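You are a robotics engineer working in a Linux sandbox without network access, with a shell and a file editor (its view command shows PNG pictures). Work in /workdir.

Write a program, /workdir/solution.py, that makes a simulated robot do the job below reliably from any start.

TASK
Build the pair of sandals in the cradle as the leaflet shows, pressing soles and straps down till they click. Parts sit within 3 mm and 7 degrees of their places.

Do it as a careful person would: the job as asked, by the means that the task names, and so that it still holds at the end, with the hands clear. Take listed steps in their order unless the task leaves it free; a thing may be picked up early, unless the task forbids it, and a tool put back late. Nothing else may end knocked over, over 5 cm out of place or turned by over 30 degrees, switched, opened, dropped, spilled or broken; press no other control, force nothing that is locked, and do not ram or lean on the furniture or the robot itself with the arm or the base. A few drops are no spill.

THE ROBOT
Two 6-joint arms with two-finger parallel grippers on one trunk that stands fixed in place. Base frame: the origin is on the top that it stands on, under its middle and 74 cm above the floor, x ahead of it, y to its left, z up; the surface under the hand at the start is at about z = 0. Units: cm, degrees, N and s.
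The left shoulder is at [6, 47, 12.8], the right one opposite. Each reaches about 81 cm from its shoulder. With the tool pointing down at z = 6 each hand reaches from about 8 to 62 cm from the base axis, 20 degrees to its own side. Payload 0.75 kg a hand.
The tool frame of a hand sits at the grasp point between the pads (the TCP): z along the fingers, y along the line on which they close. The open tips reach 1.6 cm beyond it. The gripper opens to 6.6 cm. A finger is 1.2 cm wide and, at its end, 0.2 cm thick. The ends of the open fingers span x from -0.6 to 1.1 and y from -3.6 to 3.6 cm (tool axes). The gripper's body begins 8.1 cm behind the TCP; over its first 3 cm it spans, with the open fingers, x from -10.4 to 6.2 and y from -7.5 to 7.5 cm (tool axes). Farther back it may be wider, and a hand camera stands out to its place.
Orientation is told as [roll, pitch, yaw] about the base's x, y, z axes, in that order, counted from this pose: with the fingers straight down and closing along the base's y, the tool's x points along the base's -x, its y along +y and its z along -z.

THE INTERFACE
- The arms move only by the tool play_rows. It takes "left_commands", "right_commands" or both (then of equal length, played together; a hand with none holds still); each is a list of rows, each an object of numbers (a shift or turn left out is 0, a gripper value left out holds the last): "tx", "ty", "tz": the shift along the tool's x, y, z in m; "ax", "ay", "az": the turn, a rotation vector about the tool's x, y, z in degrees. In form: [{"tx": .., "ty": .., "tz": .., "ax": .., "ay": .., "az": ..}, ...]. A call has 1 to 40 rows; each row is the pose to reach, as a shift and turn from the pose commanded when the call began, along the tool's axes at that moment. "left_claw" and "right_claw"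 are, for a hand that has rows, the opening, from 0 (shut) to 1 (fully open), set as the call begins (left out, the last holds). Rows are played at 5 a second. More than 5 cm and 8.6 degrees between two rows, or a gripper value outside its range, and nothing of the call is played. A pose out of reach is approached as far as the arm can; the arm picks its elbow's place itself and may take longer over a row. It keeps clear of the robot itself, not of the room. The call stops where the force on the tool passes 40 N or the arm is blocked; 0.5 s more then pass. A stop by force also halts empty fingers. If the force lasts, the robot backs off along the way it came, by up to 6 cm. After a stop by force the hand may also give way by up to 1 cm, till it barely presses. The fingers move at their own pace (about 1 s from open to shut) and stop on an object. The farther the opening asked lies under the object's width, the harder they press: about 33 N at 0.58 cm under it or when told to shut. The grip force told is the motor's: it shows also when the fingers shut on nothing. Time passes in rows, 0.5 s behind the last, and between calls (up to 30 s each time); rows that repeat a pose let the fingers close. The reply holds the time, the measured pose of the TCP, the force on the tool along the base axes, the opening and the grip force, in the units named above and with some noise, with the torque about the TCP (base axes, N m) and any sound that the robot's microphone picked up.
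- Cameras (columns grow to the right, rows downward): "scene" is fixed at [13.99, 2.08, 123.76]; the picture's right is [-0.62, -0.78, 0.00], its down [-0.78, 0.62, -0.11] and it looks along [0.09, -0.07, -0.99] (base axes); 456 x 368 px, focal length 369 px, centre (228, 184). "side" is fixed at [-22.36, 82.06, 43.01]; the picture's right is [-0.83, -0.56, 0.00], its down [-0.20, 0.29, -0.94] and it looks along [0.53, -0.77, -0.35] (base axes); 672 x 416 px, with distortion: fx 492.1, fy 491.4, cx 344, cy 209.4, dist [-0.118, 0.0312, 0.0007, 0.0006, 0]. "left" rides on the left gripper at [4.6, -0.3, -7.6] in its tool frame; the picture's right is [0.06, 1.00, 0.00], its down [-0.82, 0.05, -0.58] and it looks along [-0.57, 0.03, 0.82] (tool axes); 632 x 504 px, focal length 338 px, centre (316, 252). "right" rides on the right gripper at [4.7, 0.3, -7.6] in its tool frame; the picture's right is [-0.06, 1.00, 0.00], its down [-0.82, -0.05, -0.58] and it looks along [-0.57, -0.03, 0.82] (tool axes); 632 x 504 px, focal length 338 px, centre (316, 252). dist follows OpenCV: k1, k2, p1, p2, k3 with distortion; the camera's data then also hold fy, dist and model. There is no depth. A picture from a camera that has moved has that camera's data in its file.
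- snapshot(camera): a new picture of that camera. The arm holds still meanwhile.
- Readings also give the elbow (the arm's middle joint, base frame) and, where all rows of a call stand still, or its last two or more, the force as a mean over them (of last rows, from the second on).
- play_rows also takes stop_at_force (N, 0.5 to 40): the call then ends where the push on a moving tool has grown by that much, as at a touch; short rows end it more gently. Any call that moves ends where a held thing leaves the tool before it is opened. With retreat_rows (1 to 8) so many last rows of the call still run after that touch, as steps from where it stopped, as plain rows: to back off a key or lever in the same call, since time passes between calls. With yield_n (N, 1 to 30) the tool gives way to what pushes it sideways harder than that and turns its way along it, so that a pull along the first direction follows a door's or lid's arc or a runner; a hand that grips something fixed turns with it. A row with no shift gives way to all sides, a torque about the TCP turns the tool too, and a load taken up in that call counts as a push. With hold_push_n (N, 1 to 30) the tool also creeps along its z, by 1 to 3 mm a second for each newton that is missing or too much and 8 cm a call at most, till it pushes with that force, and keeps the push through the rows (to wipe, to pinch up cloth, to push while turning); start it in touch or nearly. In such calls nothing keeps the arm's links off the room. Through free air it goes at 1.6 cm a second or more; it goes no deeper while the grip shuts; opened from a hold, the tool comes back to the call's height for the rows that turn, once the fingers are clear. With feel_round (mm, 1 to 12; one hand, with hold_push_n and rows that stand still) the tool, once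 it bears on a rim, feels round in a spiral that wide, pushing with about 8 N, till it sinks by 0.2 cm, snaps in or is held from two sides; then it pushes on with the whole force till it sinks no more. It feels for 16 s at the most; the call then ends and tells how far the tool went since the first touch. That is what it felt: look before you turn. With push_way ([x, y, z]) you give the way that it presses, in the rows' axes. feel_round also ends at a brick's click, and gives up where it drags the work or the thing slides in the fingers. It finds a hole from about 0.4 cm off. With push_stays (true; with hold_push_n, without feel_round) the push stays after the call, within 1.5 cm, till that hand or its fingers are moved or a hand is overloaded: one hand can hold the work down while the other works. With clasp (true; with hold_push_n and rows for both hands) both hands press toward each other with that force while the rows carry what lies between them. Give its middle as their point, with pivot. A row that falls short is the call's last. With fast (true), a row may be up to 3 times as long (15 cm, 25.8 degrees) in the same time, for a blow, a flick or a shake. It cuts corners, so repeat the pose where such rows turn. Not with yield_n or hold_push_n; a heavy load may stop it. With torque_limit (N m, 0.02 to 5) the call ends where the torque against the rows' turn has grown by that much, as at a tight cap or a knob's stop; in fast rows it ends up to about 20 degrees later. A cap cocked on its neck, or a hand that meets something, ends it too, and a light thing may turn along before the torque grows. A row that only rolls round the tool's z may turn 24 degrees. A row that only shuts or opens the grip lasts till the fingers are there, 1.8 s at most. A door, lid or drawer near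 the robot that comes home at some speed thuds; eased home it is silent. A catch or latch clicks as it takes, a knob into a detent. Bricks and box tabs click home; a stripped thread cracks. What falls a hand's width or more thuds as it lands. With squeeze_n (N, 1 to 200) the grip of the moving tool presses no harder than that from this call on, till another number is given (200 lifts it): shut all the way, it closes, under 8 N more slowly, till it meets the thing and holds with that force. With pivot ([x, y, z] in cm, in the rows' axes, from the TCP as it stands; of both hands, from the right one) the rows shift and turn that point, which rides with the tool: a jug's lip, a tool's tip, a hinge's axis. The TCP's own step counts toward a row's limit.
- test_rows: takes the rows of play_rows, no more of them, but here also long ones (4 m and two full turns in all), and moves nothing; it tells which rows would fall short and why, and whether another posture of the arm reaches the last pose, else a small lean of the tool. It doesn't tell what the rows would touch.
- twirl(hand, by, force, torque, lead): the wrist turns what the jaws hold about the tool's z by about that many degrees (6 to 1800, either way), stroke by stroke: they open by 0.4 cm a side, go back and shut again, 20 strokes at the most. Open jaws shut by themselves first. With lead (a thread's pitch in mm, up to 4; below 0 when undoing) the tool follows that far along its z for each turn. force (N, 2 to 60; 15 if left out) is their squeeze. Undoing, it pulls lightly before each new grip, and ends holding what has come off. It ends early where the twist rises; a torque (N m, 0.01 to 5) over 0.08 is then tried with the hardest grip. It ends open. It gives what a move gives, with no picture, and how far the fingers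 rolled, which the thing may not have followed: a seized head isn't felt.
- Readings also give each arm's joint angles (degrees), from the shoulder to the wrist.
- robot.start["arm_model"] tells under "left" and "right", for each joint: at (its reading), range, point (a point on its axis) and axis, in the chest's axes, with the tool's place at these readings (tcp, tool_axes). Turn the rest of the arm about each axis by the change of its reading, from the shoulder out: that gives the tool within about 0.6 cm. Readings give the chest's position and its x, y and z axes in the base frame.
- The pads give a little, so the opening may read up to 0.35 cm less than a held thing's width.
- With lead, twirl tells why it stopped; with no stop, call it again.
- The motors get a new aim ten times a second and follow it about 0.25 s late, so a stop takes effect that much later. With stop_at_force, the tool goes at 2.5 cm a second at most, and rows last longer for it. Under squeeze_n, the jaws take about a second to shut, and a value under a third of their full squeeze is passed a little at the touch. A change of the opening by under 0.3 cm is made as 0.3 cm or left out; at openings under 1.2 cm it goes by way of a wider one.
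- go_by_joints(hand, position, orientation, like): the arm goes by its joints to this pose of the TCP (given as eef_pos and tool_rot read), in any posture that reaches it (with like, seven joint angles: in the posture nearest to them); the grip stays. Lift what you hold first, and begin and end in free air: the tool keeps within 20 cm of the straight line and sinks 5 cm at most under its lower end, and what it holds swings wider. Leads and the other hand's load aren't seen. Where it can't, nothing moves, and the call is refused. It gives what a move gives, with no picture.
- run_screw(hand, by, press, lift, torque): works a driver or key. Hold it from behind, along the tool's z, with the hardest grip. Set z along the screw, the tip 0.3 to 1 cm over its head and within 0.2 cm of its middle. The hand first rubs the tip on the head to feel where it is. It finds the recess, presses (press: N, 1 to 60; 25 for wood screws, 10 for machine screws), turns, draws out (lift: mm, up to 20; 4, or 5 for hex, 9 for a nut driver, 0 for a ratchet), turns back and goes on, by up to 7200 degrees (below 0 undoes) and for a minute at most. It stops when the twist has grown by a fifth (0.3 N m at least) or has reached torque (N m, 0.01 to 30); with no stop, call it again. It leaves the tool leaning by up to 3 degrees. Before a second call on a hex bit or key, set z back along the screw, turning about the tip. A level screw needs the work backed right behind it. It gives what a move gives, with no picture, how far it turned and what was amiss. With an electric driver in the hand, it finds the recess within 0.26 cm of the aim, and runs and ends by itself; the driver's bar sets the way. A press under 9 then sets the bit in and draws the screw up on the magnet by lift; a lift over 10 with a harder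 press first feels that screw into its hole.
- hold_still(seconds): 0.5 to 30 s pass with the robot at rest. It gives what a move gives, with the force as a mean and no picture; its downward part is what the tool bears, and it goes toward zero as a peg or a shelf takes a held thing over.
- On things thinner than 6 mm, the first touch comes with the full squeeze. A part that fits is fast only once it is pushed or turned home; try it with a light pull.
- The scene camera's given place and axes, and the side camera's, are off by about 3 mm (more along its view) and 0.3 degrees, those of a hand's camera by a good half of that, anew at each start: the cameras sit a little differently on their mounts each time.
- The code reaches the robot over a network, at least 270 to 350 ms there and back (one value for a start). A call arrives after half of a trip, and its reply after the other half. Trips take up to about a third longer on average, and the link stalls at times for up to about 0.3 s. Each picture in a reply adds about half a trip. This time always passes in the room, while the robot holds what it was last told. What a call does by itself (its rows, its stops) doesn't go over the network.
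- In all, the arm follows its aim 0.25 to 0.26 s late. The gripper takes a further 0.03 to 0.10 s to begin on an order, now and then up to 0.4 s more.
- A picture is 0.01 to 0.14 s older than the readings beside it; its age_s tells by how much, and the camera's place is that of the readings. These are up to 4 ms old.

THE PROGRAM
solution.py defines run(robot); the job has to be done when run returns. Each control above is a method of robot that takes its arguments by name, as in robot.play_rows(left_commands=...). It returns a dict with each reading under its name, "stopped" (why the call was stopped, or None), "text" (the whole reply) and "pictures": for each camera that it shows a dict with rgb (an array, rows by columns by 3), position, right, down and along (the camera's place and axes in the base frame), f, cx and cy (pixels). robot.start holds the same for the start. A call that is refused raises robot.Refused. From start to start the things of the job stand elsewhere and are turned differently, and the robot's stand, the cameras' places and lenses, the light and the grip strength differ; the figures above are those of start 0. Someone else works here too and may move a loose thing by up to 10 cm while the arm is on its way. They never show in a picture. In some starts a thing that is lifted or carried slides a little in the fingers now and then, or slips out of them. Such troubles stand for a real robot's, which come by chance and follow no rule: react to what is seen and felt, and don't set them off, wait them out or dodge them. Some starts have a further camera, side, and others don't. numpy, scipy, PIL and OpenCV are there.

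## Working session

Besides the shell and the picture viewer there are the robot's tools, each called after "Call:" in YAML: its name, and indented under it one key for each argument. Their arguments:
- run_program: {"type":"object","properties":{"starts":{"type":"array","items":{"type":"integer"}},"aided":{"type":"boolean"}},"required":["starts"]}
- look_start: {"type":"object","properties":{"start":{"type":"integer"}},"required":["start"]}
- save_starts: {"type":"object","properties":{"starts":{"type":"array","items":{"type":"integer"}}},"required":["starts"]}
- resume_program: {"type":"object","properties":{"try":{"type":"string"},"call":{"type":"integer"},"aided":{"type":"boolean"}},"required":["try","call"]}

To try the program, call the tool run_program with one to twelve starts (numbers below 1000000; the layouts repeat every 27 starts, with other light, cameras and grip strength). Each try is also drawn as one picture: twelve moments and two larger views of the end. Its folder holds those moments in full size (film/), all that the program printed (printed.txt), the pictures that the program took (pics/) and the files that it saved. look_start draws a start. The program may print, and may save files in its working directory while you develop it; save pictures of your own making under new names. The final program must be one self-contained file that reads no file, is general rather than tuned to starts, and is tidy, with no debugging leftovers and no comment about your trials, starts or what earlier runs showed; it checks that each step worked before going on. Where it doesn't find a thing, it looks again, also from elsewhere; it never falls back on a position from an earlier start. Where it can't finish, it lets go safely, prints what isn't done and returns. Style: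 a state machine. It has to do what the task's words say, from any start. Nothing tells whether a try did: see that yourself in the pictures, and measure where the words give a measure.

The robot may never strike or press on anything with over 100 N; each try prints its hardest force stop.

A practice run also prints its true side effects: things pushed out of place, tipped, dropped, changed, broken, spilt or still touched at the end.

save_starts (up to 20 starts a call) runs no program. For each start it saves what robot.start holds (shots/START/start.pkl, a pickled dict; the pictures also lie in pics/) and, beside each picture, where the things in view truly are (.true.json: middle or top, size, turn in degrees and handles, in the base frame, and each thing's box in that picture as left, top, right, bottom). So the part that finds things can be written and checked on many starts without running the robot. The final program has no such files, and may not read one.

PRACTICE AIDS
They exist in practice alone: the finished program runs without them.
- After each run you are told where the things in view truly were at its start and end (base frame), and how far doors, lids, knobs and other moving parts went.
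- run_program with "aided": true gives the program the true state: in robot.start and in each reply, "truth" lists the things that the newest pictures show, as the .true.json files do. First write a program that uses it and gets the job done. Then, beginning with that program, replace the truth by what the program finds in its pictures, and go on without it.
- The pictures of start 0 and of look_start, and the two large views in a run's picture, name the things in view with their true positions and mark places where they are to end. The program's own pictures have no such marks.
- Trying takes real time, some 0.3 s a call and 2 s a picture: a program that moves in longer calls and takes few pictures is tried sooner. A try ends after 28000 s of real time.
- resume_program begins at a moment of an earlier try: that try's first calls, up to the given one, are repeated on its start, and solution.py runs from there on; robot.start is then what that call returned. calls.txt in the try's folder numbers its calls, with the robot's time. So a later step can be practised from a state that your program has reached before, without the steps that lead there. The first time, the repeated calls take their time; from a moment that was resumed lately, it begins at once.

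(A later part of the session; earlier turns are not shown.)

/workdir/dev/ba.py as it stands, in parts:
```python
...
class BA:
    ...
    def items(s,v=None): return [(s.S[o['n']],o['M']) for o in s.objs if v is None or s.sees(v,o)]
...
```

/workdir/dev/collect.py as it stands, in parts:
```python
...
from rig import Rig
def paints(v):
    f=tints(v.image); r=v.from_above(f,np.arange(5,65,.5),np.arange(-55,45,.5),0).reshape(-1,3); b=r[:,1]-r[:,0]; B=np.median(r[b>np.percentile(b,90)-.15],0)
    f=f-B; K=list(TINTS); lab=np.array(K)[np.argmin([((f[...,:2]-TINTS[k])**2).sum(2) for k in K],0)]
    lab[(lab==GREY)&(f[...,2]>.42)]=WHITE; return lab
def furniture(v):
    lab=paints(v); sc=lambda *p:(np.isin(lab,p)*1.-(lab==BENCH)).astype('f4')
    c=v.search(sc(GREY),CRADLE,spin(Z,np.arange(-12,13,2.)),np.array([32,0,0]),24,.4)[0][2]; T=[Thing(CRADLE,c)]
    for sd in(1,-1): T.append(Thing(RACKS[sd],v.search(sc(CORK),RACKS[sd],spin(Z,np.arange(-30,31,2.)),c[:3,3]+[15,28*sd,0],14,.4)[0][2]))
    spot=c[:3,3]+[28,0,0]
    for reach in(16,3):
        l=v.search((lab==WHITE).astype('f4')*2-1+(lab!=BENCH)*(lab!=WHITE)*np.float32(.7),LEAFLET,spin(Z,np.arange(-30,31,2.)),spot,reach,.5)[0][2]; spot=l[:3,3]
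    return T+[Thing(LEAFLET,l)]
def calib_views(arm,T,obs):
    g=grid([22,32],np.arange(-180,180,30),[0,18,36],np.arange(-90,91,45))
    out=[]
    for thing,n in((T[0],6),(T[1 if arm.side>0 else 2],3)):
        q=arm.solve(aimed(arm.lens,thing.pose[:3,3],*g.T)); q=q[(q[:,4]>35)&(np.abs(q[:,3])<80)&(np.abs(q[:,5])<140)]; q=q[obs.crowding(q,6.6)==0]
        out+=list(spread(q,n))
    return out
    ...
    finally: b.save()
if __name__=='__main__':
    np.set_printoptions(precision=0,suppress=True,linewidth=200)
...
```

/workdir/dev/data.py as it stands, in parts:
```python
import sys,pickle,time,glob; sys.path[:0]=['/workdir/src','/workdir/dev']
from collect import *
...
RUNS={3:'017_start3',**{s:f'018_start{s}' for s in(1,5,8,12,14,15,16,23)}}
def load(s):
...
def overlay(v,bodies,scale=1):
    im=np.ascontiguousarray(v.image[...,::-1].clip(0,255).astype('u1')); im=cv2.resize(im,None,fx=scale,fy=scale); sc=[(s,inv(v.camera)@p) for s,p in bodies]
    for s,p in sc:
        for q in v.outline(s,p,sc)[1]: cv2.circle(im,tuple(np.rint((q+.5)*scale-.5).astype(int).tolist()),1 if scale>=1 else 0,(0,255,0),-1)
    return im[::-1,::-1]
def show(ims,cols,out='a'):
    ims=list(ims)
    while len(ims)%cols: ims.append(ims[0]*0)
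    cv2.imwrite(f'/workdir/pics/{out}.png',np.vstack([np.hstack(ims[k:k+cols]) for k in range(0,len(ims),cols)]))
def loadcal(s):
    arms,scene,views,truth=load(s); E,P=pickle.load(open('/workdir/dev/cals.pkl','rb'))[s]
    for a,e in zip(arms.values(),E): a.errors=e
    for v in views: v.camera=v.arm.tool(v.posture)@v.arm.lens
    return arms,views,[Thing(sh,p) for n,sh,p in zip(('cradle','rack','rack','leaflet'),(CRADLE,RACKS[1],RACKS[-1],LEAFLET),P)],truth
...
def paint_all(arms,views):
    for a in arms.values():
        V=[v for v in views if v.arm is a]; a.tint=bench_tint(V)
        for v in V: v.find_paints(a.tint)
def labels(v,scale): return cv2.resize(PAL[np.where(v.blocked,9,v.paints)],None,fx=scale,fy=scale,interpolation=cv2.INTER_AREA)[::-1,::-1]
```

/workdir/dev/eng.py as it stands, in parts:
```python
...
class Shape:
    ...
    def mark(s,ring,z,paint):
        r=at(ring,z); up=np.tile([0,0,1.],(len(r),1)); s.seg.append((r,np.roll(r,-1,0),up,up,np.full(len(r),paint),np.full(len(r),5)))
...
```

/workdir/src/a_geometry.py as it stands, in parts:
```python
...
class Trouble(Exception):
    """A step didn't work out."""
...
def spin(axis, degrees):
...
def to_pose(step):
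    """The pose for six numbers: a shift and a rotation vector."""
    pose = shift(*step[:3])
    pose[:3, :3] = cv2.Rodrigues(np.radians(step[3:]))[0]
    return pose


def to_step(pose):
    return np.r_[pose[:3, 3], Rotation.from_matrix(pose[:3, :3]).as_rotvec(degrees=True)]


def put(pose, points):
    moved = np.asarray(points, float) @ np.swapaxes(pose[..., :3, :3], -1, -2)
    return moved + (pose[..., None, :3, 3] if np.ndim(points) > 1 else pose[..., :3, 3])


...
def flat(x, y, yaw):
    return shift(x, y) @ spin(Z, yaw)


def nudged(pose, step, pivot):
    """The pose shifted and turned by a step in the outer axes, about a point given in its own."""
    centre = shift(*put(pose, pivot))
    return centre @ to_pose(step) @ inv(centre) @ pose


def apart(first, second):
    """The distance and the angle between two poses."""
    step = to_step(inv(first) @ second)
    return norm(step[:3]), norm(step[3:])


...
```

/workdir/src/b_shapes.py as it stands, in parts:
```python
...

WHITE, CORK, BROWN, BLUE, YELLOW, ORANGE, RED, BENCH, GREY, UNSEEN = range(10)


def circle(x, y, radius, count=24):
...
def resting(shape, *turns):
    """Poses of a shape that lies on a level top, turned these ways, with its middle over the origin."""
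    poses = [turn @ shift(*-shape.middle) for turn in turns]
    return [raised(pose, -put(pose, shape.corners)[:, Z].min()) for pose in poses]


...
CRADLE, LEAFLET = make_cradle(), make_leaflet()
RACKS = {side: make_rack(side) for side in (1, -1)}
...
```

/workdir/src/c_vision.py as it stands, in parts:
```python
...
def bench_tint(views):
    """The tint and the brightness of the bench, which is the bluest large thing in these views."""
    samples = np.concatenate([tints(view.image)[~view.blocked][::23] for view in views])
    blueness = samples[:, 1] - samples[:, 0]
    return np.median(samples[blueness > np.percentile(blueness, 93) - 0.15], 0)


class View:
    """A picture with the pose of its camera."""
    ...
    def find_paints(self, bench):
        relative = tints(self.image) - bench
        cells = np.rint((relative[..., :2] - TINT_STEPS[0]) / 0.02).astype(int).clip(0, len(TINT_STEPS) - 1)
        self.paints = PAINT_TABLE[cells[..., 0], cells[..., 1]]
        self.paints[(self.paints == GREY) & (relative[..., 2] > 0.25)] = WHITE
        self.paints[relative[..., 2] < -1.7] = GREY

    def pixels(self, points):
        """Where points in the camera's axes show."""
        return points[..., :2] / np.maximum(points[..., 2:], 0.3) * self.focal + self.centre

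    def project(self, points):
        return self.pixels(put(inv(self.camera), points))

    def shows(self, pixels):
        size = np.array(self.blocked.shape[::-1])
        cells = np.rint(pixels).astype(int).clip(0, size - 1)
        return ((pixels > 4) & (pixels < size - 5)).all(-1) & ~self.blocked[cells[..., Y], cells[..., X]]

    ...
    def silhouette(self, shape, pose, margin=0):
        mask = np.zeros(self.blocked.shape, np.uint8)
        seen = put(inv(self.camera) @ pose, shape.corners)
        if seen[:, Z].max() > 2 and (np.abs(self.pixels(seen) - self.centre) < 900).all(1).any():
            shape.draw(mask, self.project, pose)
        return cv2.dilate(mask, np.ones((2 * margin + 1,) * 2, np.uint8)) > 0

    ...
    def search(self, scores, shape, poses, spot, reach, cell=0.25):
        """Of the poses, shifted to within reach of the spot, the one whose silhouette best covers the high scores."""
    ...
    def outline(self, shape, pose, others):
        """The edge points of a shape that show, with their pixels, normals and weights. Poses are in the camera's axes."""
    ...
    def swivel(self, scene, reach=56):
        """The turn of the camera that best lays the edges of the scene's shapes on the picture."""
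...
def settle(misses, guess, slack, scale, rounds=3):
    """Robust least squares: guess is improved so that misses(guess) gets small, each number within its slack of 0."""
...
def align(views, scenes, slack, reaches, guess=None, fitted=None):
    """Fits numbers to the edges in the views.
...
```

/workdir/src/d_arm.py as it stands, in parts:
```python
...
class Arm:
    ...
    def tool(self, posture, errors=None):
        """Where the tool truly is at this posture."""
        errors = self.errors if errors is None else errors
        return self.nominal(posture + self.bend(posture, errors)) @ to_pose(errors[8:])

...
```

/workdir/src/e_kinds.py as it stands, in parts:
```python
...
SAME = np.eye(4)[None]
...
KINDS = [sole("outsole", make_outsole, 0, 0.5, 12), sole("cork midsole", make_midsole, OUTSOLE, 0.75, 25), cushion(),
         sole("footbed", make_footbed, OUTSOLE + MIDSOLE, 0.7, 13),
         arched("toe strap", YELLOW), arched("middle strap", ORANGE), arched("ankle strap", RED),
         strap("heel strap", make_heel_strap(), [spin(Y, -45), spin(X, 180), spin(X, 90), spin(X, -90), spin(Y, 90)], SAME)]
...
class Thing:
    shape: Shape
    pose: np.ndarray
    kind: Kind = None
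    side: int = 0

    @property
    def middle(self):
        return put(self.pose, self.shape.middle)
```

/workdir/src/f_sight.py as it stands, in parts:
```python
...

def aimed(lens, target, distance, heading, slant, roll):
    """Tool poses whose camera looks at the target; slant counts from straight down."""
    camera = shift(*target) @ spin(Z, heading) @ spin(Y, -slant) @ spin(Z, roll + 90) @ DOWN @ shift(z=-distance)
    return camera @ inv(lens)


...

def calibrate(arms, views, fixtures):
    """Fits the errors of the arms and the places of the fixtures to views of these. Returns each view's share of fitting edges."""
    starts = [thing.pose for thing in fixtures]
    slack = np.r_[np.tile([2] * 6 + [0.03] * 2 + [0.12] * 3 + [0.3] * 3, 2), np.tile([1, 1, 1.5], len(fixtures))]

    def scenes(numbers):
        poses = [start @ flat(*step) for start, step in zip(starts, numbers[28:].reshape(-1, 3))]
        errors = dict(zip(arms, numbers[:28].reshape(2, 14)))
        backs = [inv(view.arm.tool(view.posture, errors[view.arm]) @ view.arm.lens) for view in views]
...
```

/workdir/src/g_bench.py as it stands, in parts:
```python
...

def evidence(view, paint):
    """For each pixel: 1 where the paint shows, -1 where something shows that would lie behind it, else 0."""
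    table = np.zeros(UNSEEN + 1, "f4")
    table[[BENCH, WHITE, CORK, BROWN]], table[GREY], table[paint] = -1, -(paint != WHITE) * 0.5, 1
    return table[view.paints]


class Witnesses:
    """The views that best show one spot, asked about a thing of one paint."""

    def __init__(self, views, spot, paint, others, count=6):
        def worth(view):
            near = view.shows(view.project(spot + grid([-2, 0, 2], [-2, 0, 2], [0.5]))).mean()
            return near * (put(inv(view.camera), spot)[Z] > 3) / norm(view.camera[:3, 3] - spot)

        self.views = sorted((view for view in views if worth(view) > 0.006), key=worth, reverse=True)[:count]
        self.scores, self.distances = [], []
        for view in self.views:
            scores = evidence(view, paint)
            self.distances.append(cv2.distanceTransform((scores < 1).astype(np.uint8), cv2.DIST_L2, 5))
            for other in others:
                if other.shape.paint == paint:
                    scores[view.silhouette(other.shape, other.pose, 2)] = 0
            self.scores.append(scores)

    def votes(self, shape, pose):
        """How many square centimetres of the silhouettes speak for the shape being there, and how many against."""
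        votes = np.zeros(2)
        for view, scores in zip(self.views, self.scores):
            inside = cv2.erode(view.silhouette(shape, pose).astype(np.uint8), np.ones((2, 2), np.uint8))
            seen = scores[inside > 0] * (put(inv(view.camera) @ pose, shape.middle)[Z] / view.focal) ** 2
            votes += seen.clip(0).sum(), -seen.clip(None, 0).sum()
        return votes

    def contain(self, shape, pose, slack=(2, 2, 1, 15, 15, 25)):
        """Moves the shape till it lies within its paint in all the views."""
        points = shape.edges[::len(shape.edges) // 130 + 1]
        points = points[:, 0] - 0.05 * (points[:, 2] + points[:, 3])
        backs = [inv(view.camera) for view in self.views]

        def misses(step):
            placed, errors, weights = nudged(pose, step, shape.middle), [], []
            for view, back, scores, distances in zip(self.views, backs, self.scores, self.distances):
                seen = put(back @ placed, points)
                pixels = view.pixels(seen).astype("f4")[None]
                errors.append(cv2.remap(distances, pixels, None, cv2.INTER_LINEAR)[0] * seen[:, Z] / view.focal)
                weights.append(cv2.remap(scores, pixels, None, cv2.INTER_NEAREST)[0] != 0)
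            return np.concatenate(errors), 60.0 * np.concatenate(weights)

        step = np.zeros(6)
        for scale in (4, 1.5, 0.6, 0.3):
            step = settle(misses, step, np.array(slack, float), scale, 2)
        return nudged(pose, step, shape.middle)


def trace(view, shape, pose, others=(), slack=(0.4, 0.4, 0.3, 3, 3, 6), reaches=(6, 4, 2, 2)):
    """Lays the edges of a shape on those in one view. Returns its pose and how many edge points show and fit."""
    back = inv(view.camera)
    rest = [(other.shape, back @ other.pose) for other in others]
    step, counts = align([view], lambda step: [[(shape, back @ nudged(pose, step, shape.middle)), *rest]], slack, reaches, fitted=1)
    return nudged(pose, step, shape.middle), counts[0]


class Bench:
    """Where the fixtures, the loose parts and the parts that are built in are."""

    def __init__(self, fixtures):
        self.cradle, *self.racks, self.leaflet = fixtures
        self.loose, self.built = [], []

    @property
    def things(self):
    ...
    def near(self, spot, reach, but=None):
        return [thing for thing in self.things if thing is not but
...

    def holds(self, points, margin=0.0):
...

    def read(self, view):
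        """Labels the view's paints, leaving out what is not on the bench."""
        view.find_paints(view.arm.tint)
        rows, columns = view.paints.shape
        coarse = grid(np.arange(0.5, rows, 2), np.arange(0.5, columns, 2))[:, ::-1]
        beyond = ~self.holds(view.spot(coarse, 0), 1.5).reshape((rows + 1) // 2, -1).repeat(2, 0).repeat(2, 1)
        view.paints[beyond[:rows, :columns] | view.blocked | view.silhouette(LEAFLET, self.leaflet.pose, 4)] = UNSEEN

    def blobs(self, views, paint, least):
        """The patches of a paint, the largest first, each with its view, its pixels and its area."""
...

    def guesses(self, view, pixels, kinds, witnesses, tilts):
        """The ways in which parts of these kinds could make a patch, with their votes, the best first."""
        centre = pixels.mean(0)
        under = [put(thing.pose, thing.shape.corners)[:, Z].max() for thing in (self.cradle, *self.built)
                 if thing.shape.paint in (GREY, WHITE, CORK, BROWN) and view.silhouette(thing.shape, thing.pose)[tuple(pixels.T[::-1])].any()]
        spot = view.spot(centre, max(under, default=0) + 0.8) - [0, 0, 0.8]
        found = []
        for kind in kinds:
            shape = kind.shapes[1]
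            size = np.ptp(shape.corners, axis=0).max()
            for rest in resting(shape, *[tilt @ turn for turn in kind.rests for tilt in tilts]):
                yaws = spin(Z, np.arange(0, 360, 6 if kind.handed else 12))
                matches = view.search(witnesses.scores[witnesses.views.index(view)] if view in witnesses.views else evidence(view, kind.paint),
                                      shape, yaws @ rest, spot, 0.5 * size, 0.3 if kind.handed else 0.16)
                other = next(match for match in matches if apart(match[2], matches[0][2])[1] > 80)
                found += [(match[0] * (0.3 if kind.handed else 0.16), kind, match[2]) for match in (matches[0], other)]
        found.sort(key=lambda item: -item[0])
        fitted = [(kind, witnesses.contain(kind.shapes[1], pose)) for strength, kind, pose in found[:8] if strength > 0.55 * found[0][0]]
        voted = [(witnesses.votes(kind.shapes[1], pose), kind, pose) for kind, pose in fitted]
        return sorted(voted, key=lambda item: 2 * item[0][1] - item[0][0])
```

```bash
cd /workdir; python3 - <<'E'
p='/workdir/src/f_sight.py'; s=open(p).read()
a=s.index('def calibrate(')
s=s[:a]+'''def calibrate(arms, close, wide, fixtures):
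    """Fits the errors of the arms and the places of the fixtures to close and wide views. Tells if that worked."""
    starts = [thing.pose for thing in fixtures]
    slack = np.r_[np.tile([2] * 6 + [0.04, 0.07] + [0.15] * 3 + [0.3] * 3, 2), np.tile([1, 1, 1.5], len(fixtures))]

    def scenes(numbers, views=close):
        poses = [start @ flat(*step) for start, step in zip(starts, numbers[28:].reshape(-1, 3))]
        errors = dict(zip(arms, numbers[:28].reshape(2, 14)))
        backs = [inv(view.arm.tool(view.posture, errors[view.arm]) @ view.arm.lens) for view in views]
        return [[(thing.shape, back @ pose) for thing, pose in zip(fixtures, poses)] for back in backs]

    def misses(numbers):
        errors = [view.pixels(put(scene[k][1], points)) - pixels
                  for view, scene, (k, points, pixels, _) in zip(close, scenes(numbers), marks)]
        return np.concatenate(errors).ravel(), np.repeat([mark[3] for mark in marks], [error.size for error in errors])

    guess = np.zeros(len(slack))
    for _ in range(3):
        marks = [landmarks(view, scene) for view, scene in zip(close, scenes(guess))]
        for scale in (60, 20, 6):
            guess = settle(misses, guess, slack, scale, 2)
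        guess, counts = align(close, scenes, slack, (6, 3), guess)
        if np.percentile(counts[:, 1] / (counts[:, 0] + 1), 15) > 0.6:
            break
    else:
        return False
    guess, _ = align(close + wide, lambda numbers: scenes(numbers, close + wide), slack, (5, 2), guess)
    for arm, errors in zip(arms, guess[:28].reshape(2, 14)):
        arm.errors = errors
    for thing, step in zip(fixtures, guess[28:].reshape(-1, 3)):
        thing.pose = thing.pose @ flat(*step)
    for view in close + wide:
        view.camera = view.arm.tool(view.posture) @ view.arm.lens
    return True
'''
s=s.replace('''def calibrate(''','''def landmarks(view, scene):
    """Which shape of the scene shows most, some points of it, their pixels and how far these can be trusted."""
    turn = inv(view.swivel(scene))

    def moved(step):
        return [[(shape, inv(to_pose(step)) @ turn @ pose) for shape, pose in scene]]

    step, counts = align([view], moved, [2, 2, 2, 4, 4, 4], (14, 10, 7, 4, 2))
    outlines = [view.outline(shape, pose, []) for shape, pose in moved(step)[0]]
    k = np.argmax([len(outline[0]) for outline in outlines])
    return k, outlines[k][0][::20], outlines[k][1][::20], 0.1 * (counts[0, 1] / (counts[0, 0] + 1)) ** 4


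def calibrate(''')
open(p,'w').write(s)

p='/workdir/src/g_bench.py'; s=open(p).read()
a=s.index('def trace('); b=s.index('class Bench:')
s=s[:a]+'''def trace(views, shape, pose, others, slack=(0.4, 0.4, 0.3, 4, 4, 6), reaches=(5, 3, 2, 2)):
    """Lays the edges of a shape on those in the views. Returns its pose and how many edge points show and fit."""
    backs = [inv(view.camera) for view in views]

    def scenes(step):
        placed = nudged(pose, step, shape.middle)
        return [[(shape, back @ placed), *((other.shape, back @ other.pose) for other in others)] for back in backs]

    step, counts = align(views, scenes, slack, reaches, fitted=1)
    return nudged(pose, step, shape.middle), counts.sum(0)


'''+s[b:]
s=s.replace("self.holds(view.spot(coarse, 0), 1.5)","self.holds(view.spot(coarse, 0), -0.4)")
s=s.replace("def contain(self, shape, pose, slack=(2, 2, 1, 15, 15, 25)):","def contain(self, shape, pose):")
s=s.replace("""        step = np.zeros(6)
        for scale in (4, 1.5, 0.6, 0.3):
            step = settle(misses, step, np.array(slack, float), scale, 2)""","""        step, lean = np.zeros(6), 15 if shape.paint in (YELLOW, ORANGE, RED) else 0.5
        for scale in (4, 1.5, 0.6, 0.3):
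            step = settle(misses, step, np.array([2, 2, 1 if len(self.views) > 1 else 0.1, lean, lean, 25]), scale, 2)""")
a=s.index('    def guesses(')
s=s[:a]+'''    def guesses(self, view, pixels, kinds, tilts):
        """The kinds and poses that could make a patch, the most likely first."""
        under = [put(thing.pose, thing.shape.corners)[:, Z].max() for thing in (self.cradle, *self.built)
                 if thing.shape.paint in (GREY, WHITE, CORK, BROWN)
                 and view.silhouette(thing.shape, thing.pose)[tuple(pixels.T[::-1])].mean() > 0.3]
        spot = view.spot(pixels.mean(0), max(under, default=0) + 0.8) - [0, 0, 0.8]
        scores, found = evidence(view, kinds[0].paint, self.things), []
        for kind in kinds:
            shape, (cell, pace) = kind.shapes[1], (0.3, 6) if kind.handed else (0.16, 12)
            for rest in resting(shape, *[tilt @ turn for turn in kind.rests for tilt in tilts]):
                matches = view.search(scores, shape, spin(Z, np.arange(0, 360, pace)) @ rest, spot,
                                      0.5 * np.ptp(shape.corners, axis=0).max(), cell)
                other = next(match for match in matches if apart(match[2], matches[0][2])[1] > 80)
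                found += [(match[0], kind, match[2]) for match in (matches[0], other)]
        found.sort(key=lambda item: -item[0])
        return [(kind, pose) for strength, kind, pose in found[:8] if strength > 0.55 * found[0][0]]

    def identify(self, views, view, pixels, kinds):
        """The part that makes a patch, if any does."""
        spot = view.spot(pixels.mean(0), 0.8)
        witnesses, others = Witnesses(views, spot, kinds[0].paint, self.things), self.near(spot, 14)
        best = np.array([0, 1.0]), None
        for tilts in (SAME, np.r_[spin(X, [-35, 35]), spin(Y, [-35, 35])])[:1 if kinds[0].handed else 2]:
            for kind, pose in self.guesses(view, pixels, kinds, tilts) if witnesses.views else []:
                part = Thing(kind.shapes[1], witnesses.contain(kind.shapes[1], pose), kind)
                best = max(best, (witnesses.votes(part.shape, part.pose), part), key=lambda item: item[0] @ [1, -2])
            if share(best[0]) > 0.88 or share(best[0]) < 0.4:
                break
        votes, part = best
        if share(votes) < 0.75 or view.silhouette(part.shape, part.pose, 3)[tuple(pixels.T[::-1])].mean() < 0.3:
            return None
        part.fits = {side: trace(witnesses.views, shape, part.pose, others)
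                     for side, shape in part.kind.shapes.items() if part.kind.handed or side > 0}
        part.take_side(max(part.fits, key=lambda side: part.fits[side][1][1]))
        part.weight = votes @ [1, -2]
        return part if part.fits[part.side][1] @ [-0.5, 1] > 0 else None

    def take_stock(self, views):
        """Brings the list of loose parts up to date with what these views show."""
        for view in views:
            self.read(view)
        unseen = []
        for part in list(self.loose):
            votes = Witnesses(views, part.middle, part.kind.paint, []).votes(part.shape, part.pose)
            if votes.sum() < 2:
                unseen.append(part)
            elif share(votes) < 0.6:
                self.loose.remove(part)
        for paint in dict.fromkeys(kind.paint for kind in KINDS):
            kinds, new = [kind for kind in KINDS if kind.paint == paint and len(self.of(kind, self.built)) < 2], []
            for view, pixels in self.blobs(views, paint, 14 if kinds[0].handed else 1.2)[:14] if kinds else []:
                if not any(view.silhouette(part.shape, part.pose, 4)[tuple(pixels.T[::-1])].mean() > 0.6 for part in new):
                    if part := self.identify(views, view, pixels, kinds):
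                        new.append(part)
                        self.loose.append(part)
            for kind in kinds:
                self.weed(kind, self.of(kind, new), self.of(kind, unseen))

    def weed(self, kind, new, unseen):
        """Keeps no more than a pair of a kind, and of soles a left and a right one."""
        while len(self.of(kind, self.things)) > 2:
            moved = [part for part in unseen if min(norm(part.middle - other.middle) for other in new) < 14]
            extra = moved[0] if moved else min(self.of(kind, self.loose), key=lambda part: part.weight)
            self.loose.remove(extra)
            new, unseen = [part for part in new if part is not extra], [part for part in unseen if part is not extra]
        pair = self.of(kind, self.things)
        if kind.handed and new and len(pair) == 2 and pair[0].side == pair[1].side:
            unsure = min(new, key=lambda part: abs(part.fits[1][1][1] - part.fits[-1][1][1]))
            unsure.take_side(-unsure.side)

    @staticmethod
    def of(kind, things):
        return [thing for thing in things if thing.kind is kind]
'''
s=s.replace('''def evidence(view, paint):
    """For each pixel: 1 where the paint shows, -1 where something shows that would lie behind it, else 0."""
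''','''def share(votes):
    return votes[0] / (votes.sum() + 1e-6)


def evidence(view, paint, known):
    """For each pixel: 1 where the paint shows and no known thing accounts for it, -1 where its background shows."""
''').replace('''    return table[view.paints]
''','''    scores = table[view.paints]
    for thing in known:
        if thing.shape.paint == paint:
            scores[view.silhouette(thing.shape, thing.pose, 2) & (scores > 0)] = 0
    return scores
''')
a=s.index("        self.scores, self.distances = [], []"); b=s.index("    def votes(")
s=s[:a]+'''        self.scores = [evidence(view, paint, known) for view in self.views]
        self.distances = [cv2.distanceTransform((view.paints != paint).astype(np.uint8), cv2.DIST_L2, 5) for view in self.views]

'''+s[b:]
s=s.replace("paint, others, count=6","paint, known, count=6")
open(p,'w').write(s)
p='/workdir/src/e_kinds.py'; s=open(p).read()
s=s.replace('''    side: int = 0
''','''    side: int = 0
    fits: dict = None  # by side: the pose, and how many edge points show and fit
    weight: float = 0  # how much speaks for it
''')
s+='''
    def take_side(self, side):
        self.side, self.shape, self.pose = side, self.kind.shapes[side], self.fits[side][0]
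'''
open(p,'w').write(s)
E
cat > /tmp/c.py <<'E'
import sys; sys.path.insert(0,'/workdir/dev')
from data import *
out={}
for s in RUNS:
    arms,scene,views,truth=load(s); T=furniture(scene); t0=time.time(); A=list(arms.values())
    ok=calibrate(A,[v for v in views if v.tag=='cal'],[v for v in views if v.tag!='cal'],T[:3]); print(s,ok,round(time.time()-t0),end='; ')
    out[s]=([a.errors for a in A],[t.pose for t in T])
pickle.dump(out,open('/workdir/dev/cals.pkl','wb'))
E
cat > dev/stock.py <<'E'
import sys; sys.path.insert(0,'/workdir/dev')
from data import *
from g_bench import *
def report(B,truth,verbose=False):
    D=[]
    for th in B.loose:
        nm=({1:'left ',-1:'right '}[th.side] if th.kind.handed else '')+th.kind.name
        t=min((t for t in truth if nm==t['name']),key=lambda t:norm(t['centre']-th.middle)); tilt=np.degrees(np.arccos(th.pose[2,2])); d=th.middle-t['centre']; D.append(d)
        if verbose or norm(d-np.median(D,0))>.4 or abs(tilt-t['tilt'])>4 or th.fits[th.side][1]@[-.65,1]<0: print(f"  {nm:18} {th.weight:.0f}",d,f"tilt {tilt:.0f}/{t['tilt']}",{k:f'{f[1][1]/f[1][0]:.2f}' for k,f in th.fits.items()})
    print('  found',len(B.loose),np.mean(D,0),np.std(D,0))
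if __name__=='__main__':
  out={}
  for s in eval(sys.argv[1]):
    arms,views,T,truth=loadcal(s); paint_all(arms,views); t0=time.time(); B=Bench(T); B.take_stock(views); print('start',s,round(time.time()-t0,1)); report(B,truth,len(sys.argv)>2)
    out[s]=[(KINDS.index(t.kind),t.side,t.pose) for t in B.loose]
  if len(out)>5: pickle.dump(out,open('/workdir/dev/stocks.pkl','wb'))
E
python3 /tmp/c.py; python3 dev/stock.py [3] v
```

```text
start 3 4.9
  right outsole      402 [-0.06  0.16  0.04] tilt 0/0 {1: '0.44', -1: '0.90'}
  left outsole       478 [-0.18 -0.01  0.08] tilt 7/0 {1: '0.74', -1: '0.42'}
  right cork midsole 451 [-0.01  0.09 -0.06] tilt 0/0 {1: '0.52', -1: '0.89'}
  left cork midsole  415 [-0.21  0.13 -0.03] tilt 0/0 {1: '0.95', -1: '0.52'}
  heel cushion       26 [ 0.18  0.1  -0.05] tilt 4/0 {1: '0.84'}
  heel cushion       21 [-0.39  0.08  0.15] tilt 1/0 {1: '0.92'}
  left footbed       307 [-0.33  0.04 -0.1 ] tilt 0/0 {1: '0.90', -1: '0.42'}
  right footbed      290 [ 0.03  0.04 -0.08] tilt 1/0 {1: '0.47', -1: '0.94'}
  toe strap          41 [ 0.    0.06 -0.08] tilt 95/95 {1: '0.92'}
  toe strap          44 [-0.17  0.29  0.15] tilt 90/90 {1: '0.87'}
  middle strap       26 [-0.21  0.15  0.09] tilt 1/0 {1: '0.75'}
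  middle strap       38 [0.08 0.14 0.06] tilt 1/0 {1: '0.92'}
  heel strap         77 [-0.36  0.27 -0.05] tilt 30/30 {1: '0.79'}
  heel strap         78 [ 0.02  0.21 -0.05] tilt 45/45 {1: '0.68'}
  ankle strap        54 [0.15 0.07 0.01] tilt 90/90 {1: '0.89'}
  ankle strap        44 [-0.27  0.05  0.04] tilt 86/84 {1: '0.81'}
  found 16 [-0.11  0.12  0.01] [0.18 0.08 0.08]Traceback (most recent call last):
  File "/tmp/c.py", line 5, in <module>
    arms,scene,views,truth=load(s); T=furniture(scene); t0=time.time(); A=list(arms.values())
                                      ~~~~~~~~~^^^^^^^
  File "/workdir/dev/collect.py", line 9, in furniture
    lab=paints(v); sc=lambda *p:(np.isin(lab,p)*1.-(lab==BENCH)).astype('f4')
  File "/workdir/dev/collect.py", line 6, in paints
    f=f-B; K=list(TINTS); lab=np.array(K)[np.argmin([((f[...,:2]-TINTS[k])**2).sum(2) for k in K],0)]
                                                       ~~~~~~~~~^~~~~~~~~
ValueError: operands could not be broadcast together with shapes (368,456,2) (2,2) 
```

```bash
cd /workdir; python3 - <<'E'
p='/workdir/src/f_sight.py'; s=open(p).read()
s=s.replace('''def aimed(''','''def find_fixtures(view):
    """The cradle, the two racks and the leaflet in the overview, or None."""
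    view.find_paints(bench_tint([view]))
    yaws = spin(Z, np.arange(-30, 31, 1.5))

    def find(shape, paints, against, spot, reach, least):
        scores = (np.isin(view.paints, paints) - np.where(view.paints == BENCH, 1, against * ~np.isin(view.paints, paints)))
        _, fit, pose = view.search(scores.astype("f4"), shape, yaws, np.array(spot, float), reach, 0.4)[0]
        if fit < least:
            raise Trouble("the cradle, a rack or the leaflet doesn't show")
        return Thing(shape, pose)

    cradle = find(CRADLE, [GREY, WHITE], 0, [32, 0, 0], 22, 0.5)
    racks = [find(RACKS[side], [CORK], 0, put(cradle.pose, [15, 28 * side, 0]), 10, 0.2) for side in (1, -1)]
    leaflet = find(LEAFLET, [WHITE], 0.3, put(cradle.pose, [28, 0, 0]), 18, 0.3)
    return [cradle, *racks, find(LEAFLET, [WHITE], 0.3, leaflet.pose[:3, 3], 3, 0.3)]


def aimed(''',1).replace("in the overview, or None.","in the overview.")
open(p,'w').write(s)
p='/workdir/src/g_bench.py'; s=open(p).read()
s=s.replace('''        part.fits = {side: trace(witnesses.views, shape, part.pose, others)
''','''        part.fits = {side: trace_lying(witnesses.views, shape, part.pose, others)
''')
s=s.replace('''class Bench:''','''def trace_lying(views, shape, pose, others):
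    """Like trace, but a sole or a cushion is taken to lean only if that fits clearly better."""
    if shape.paint in STRAP_PAINTS:
        return trace(views, shape, pose, others)
    steady = trace(views, shape, pose, others, (0.4, 0.4, 0.3, 0.05, 0.05, 6))
    leaning = trace(views, shape, steady[0], others, (0.4, 0.4, 0.5, 8, 8, 6), (8, 6, 4, 2, 2))
    return leaning if leaning[1][1] > steady[1][1] + 0.12 * steady[1][0] else steady


class Bench:''',1).replace("shape.paint in (YELLOW, ORANGE, RED)","shape.paint in STRAP_PAINTS")
open(p,'w').write(s)
p='/workdir/src/b_shapes.py'; s=open(p).read()
s=s.replace("= range(10)\n","= range(10)\nSTRAP_PAINTS = (YELLOW, ORANGE, RED)\n")
open(p,'w').write(s)
p='/workdir/dev/collect.py'; s=open(p).read()
a=s.index('def paints'); b=s.index('def calib_views'); s=s[:a]+'furniture=find_fixtures\n'+s[b:]
open(p,'w').write(s)
E
cat > /tmp/f.py <<'E'
import sys; sys.path.insert(0,'/workdir/dev')
from data import *
np.set_printoptions(precision=1)
for s in RUNS:
    L=pickle.load(open(f'/workdir/runs/{RUNS[s]}/log.pkl','rb')); v=View(L[2]['pic']); T=find_fixtures(v); t=[t for t in L[2]['truth'] if 'leaf' in t['name']]
    print(s,bench_tint([v]),*[to_step(t.pose)[[0,1,5]] for t in T],t and (t[0]['centre'],t[0]['yaw']))
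for s in range(27):
    st=pickle.load(open(f'/workdir/shots/{s}/start.pkl','rb'))
    try: T=find_fixtures(View(st['pictures']['scene'])); print(s,to_step(T[0].pose)[[0,1,5]],end=' ')
    except Trouble: print(s,'no',end=' ')
E
python3 /tmp/f.py; python3 /tmp/c.py; python3 dev/stock.py "list(RUNS)"
```

```text
3 [-0.2  0.2  4.7] [32.8 -2.8  0. ] [47.8 25.6 -1.5] [ 47.8 -32.   -1.5] [62.8 -2.8  0. ] []
1 [-0.2  0.1  4.7] [32.4 -3.2  0. ] [47.  25.6  0. ] [ 47.4 -31.6   0. ] [62.4 -0.   0. ] []
5 [-0.2  0.1  4.8] [32.8 -2.8  0. ] [47.8 25.6 -1.5] [ 47.8 -31.2  -1.5] [62.8 -3.6  0. ] []
8 [-0.1  0.2  4.7] [26.8  1.6  0. ] [42.2 30.   0. ] [ 42.2 -26.8   0. ] [56.8 11.2  1.5] []
12 [-0.2  0.2  4.7] [32.  -8.4  0. ] [47.  20.8  1.5] [ 47.4 -36.8   1.5] [63.6 -8.4  0. ] []
14 [-0.2  0.2  4.9] [32.  -3.2  0. ] [47.  25.6  0. ] [ 46.6 -31.2   0. ] [62.8 -4.  -1.5] []
15 [-0.1  0.1  4.5] [32. -4.  0.] [47.  24.8  1.5] [ 47.  -32.4   1.5] [61.6 -7.2 -3. ] []
16 [-0.1  0.1  4.7] [32.  -2.8  0. ] [47.4 26.  -1.5] [ 47.  -31.6  -1.5] [61.2 -0.4  1.5] []
23 [-0.2  0.2  4.7] [32.  -2.8  0. ] [47.4 26.   0. ] [ 47.  -31.6   0. ] [61.6  0.8  3. ] []
0 [26.8 -8.   0. ] 1 [32.4 -3.2  0. ] 2 [32.4 -3.2 -1.5] 3 [32.8 -2.4  0. ] 4 [31.2 -2.8 -1.5] 5 [32.8 -2.8  0. ] 6 [32.  -2.4  0. ] 7 [32.4 -3.2  0. ] 8 [27.2  1.2  0. ] 9 [32.4 -3.6  0. ] 10 [31.6 -3.6 -1.5] 11 [32.4 -2.8  0. ] 12 [32. -8.  0.] 13 [32.  -2.4 -1.5] 14 [32.4 -2.4  1.5] 15 [32.  -3.6  0. ] 16 [32.  -3.2  0. ] 17 [31.2 -3.6  0. ] 18 [32.  -2.4  0. ] 19 [32.8 -2.4  1.5] 20 [32.  -8.4  0. ] 21 [32.4 -3.2  0. ] 22 [32.  -2.8 -1.5] 23 [32.  -3.2  0. ] 24 [32.  -4.4  0. ] 25 [32.4 -3.6  0. ] 26 [31.6 -2.8  0. ] 3 True 12; 1 True 12; 5 True 12; 8 True 13; 12 True 12; 14 True 12; 15 True 12; 16 True 11; 23 True 11; start 3 5.7
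  found 16 [-0.14  0.11  0.01] [0.19 0.07 0.08]
start 1 5.8
  found 16 [-0.35 -0.15  0.12] [0.1  0.07 0.17]
start 5 6.2
  toe strap          45 [-0.2  -0.13  0.14] tilt 87/91 {1: '0.77'}
  found 16 [-0.18 -0.08 -0.12] [0.05 0.04 0.11]
start 8 5.7
  heel cushion       10 [-0.24  0.06 -0.15] tilt 99/0 {1: '0.66'}
  found 16 [-0.02  0.13 -0.06] [0.13 0.07 0.06]
start 12 6.0
  found 16 [-0.21  0.07  0.02] [0.12 0.05 0.06]
start 14 7.3
  found 15 [-0.39  0.12 -0.03] [0.04 0.04 0.06]
start 15 5.6
  toe strap          27 [-0.02  0.16  0.1 ] tilt 90/90 {1: '0.90'}
  heel strap         68 [-0.05  0.06  0.03] tilt 45/45 {1: '0.81'}
  ankle strap        31 [0.05 0.24 0.16] tilt 90/90 {1: '0.81'}
  found 16 [0.36 0.08 0.02] [0.29 0.12 0.09]
start 16 5.8
  heel cushion       11 [ 0.17  0.05 -0.17] tilt 90/0 {1: '0.69'}
  toe strap          42 [-0.71 -0.05  0.13] tilt 90/90 {1: '0.92'}
  found 16 [-0.31 -0.04  0.01] [0.27 0.1  0.07]
start 23 9.6
  found 15 [ 0.08  0.1  -0.03] [0.11 0.08 0.12]
```

```bash
cd /workdir; cat > /tmp/t.py <<'E'
import sys; sys.path.insert(0,'/workdir/dev')
from stock import *
ims=[]
for s,nm in((14,None),(23,None),(8,'cushion'),(16,'cushion')):
    arms,views,T,truth=loadcal(s); paint_all(arms,views); B=Bench(T); B.take_stock(views)
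    if nm: t=min((t for t in truth if nm in t['name']),key=lambda t:min(norm(t['centre']-th.middle) for th in B.loose if nm in th.kind.name and th.pose[2,2]<.5))
    else: t=max(truth[:16] if 0 else [t for t in truth if 'leaf' not in t['name']],key=lambda t:min(norm(t['centre']-th.middle) for th in B.loose))
    print(s,t['name'],t['centre']); c=np.array(t['centre']); W=Witnesses(views,c,RED,[])
    row=[]
    for v in W.views[:4]:
        p=v.project(c).astype(int); r=int(338*5/put(inv(v.camera),c)[2]); im=overlay(v,[(th.shape,th.pose) for th in B.loose])[::-1,::-1]; lb=labels(v,1)[::-1,::-1]
        for x in(im,lb): row.append(cv2.resize(cv2.getRectSubPix(np.ascontiguousarray(x),(2*r,2*r),p.tolist()),(180,180)))
    ims+=row+[row[0]*0]*(8-len(row))
show(ims,8)
E
python3 /tmp/t.py
```

```text
14 middle strap [15.0, 33.2, 0.8]
23 middle strap [57.6, -26.1, 0.8]
8 heel cushion [12.1, 3.4, 0.8]
16 heel cushion [18.8, 47.6, 0.8]
```

View /workdir/pics/a.png

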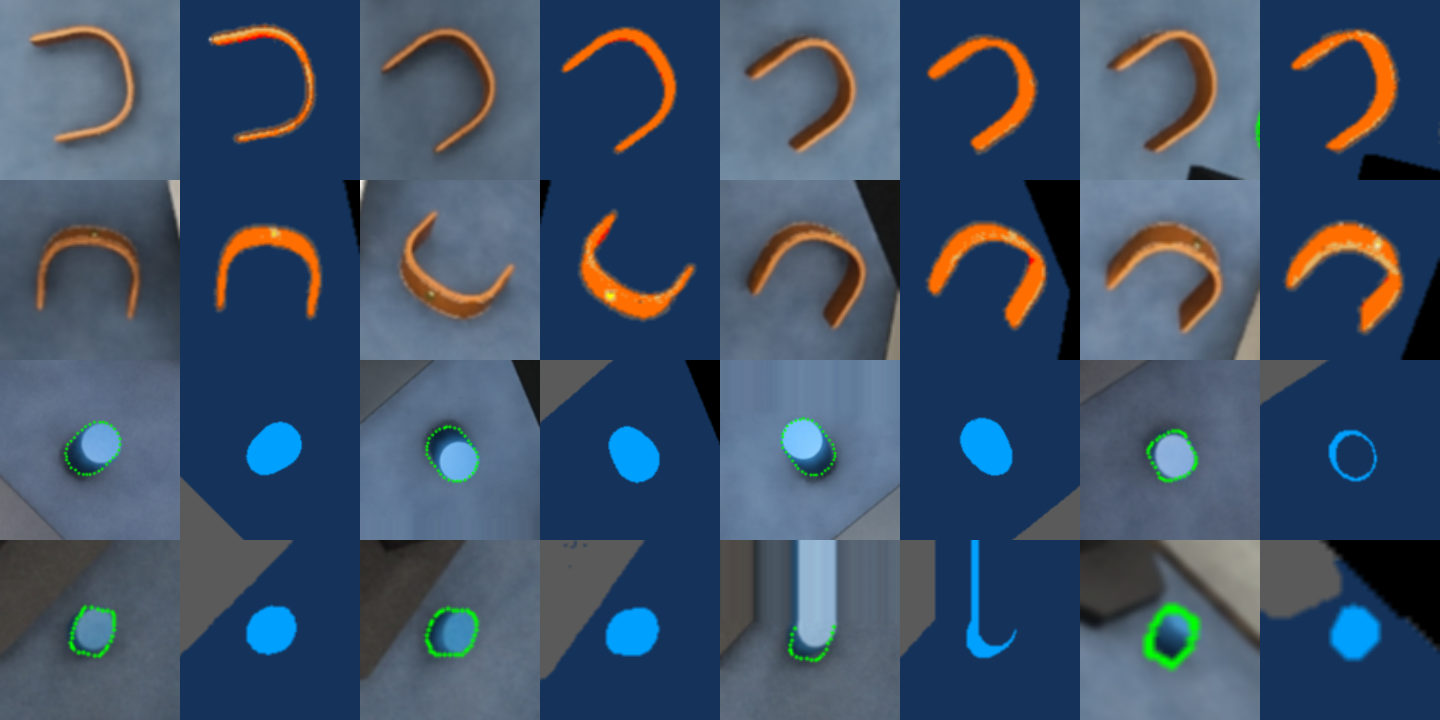

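```bash
cd /workdir; python3 - <<'E'
p='/workdir/src/g_bench.py'; s=open(p).read()
s=s.replace("    table[[BENCH, WHITE, CORK, BROWN]], table[GREY], table[paint] = -1, -(paint != WHITE) * 0.5, 1\n",
"""    table[[CORK, BROWN]] = -0.25 if paint in STRAP_PAINTS else -1
    table[[BENCH, WHITE]], table[GREY], table[paint] = -1, -0.5 * (paint != WHITE), 1
""")
a=s.index("            for view, pixels in self.blobs("); b=s.index("            for kind in kinds:\n                self.weed")
s=s[:a]+'''            patience = 6
            for view, pixels in self.blobs(views, paint, 14 if kinds[0].handed else 1.2) if kinds else []:
                known = any(view.silhouette(part.shape, part.pose, 4)[tuple(pixels.T[::-1])].mean() > 0.6 for part in new)
                if patience and not known:
                    part = self.identify(views, view, pixels, kinds)
                    patience -= not part
                    if part:
                        new.append(part)
                        self.loose.append(part)
'''+s[b:]
s=s.replace("key=lambda item: item[0] @ [1, -2])\n            if share","key=lambda item: item[0] @ [1, -2])\n            if share")
open(p,'w').write(s)
p='/workdir/src/c_vision.py'; s=open(p).read()
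s=s.replace('''        self.paints[relative[..., 2] < -1.7] = GREY
''','''        self.paints[relative[..., 2] < -1.7] = GREY
        # Glare takes the blue out of a cushion's top.
        for ring in cv2.findContours((self.paints == BLUE).astype(np.uint8), cv2.RETR_EXTERNAL, cv2.CHAIN_APPROX_SIMPLE)[0]:
            if cv2.contourArea(ring) > 20:
                cv2.fillConvexPoly(self.paints, cv2.convexHull(ring), BLUE)
''')
open(p,'w').write(s)
E
python3 dev/stock.py "list(RUNS)"
```

```text
start 3 6.1
  found 16 [-0.14  0.11  0.01] [0.19 0.07 0.08]
start 1 5.5
  found 16 [-0.35 -0.15  0.12] [0.1  0.07 0.16]
start 5 5.5
  toe strap          47 [-0.2  -0.13  0.14] tilt 87/91 {1: '0.77'}
  found 16 [-0.19 -0.07 -0.12] [0.05 0.04 0.11]
start 8 5.5
  found 16 [-0.01  0.13 -0.06] [0.12 0.07 0.05]
start 12 5.6
  found 16 [-0.21  0.07  0.01] [0.12 0.05 0.06]
start 14 6.1
  found 16 [-0.38  0.12 -0.02] [0.04 0.04 0.07]
start 15 5.3
  toe strap          27 [-0.02  0.16  0.1 ] tilt 90/90 {1: '0.90'}
  heel strap         68 [-0.05  0.06  0.03] tilt 45/45 {1: '0.81'}
  ankle strap        31 [0.05 0.24 0.16] tilt 90/90 {1: '0.81'}
  found 16 [0.36 0.08 0.02] [0.29 0.12 0.09]
start 16 5.8
  heel cushion       17 [ 0.16  0.05 -0.17] tilt 90/0 {1: '0.68'}
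  toe strap          42 [-0.71 -0.05  0.13] tilt 90/90 {1: '0.92'}
  found 16 [-0.31 -0.04  0.01] [0.27 0.1  0.07]
start 23 5.6
  found 16 [ 0.08  0.09 -0.03] [0.11 0.08 0.12]
```

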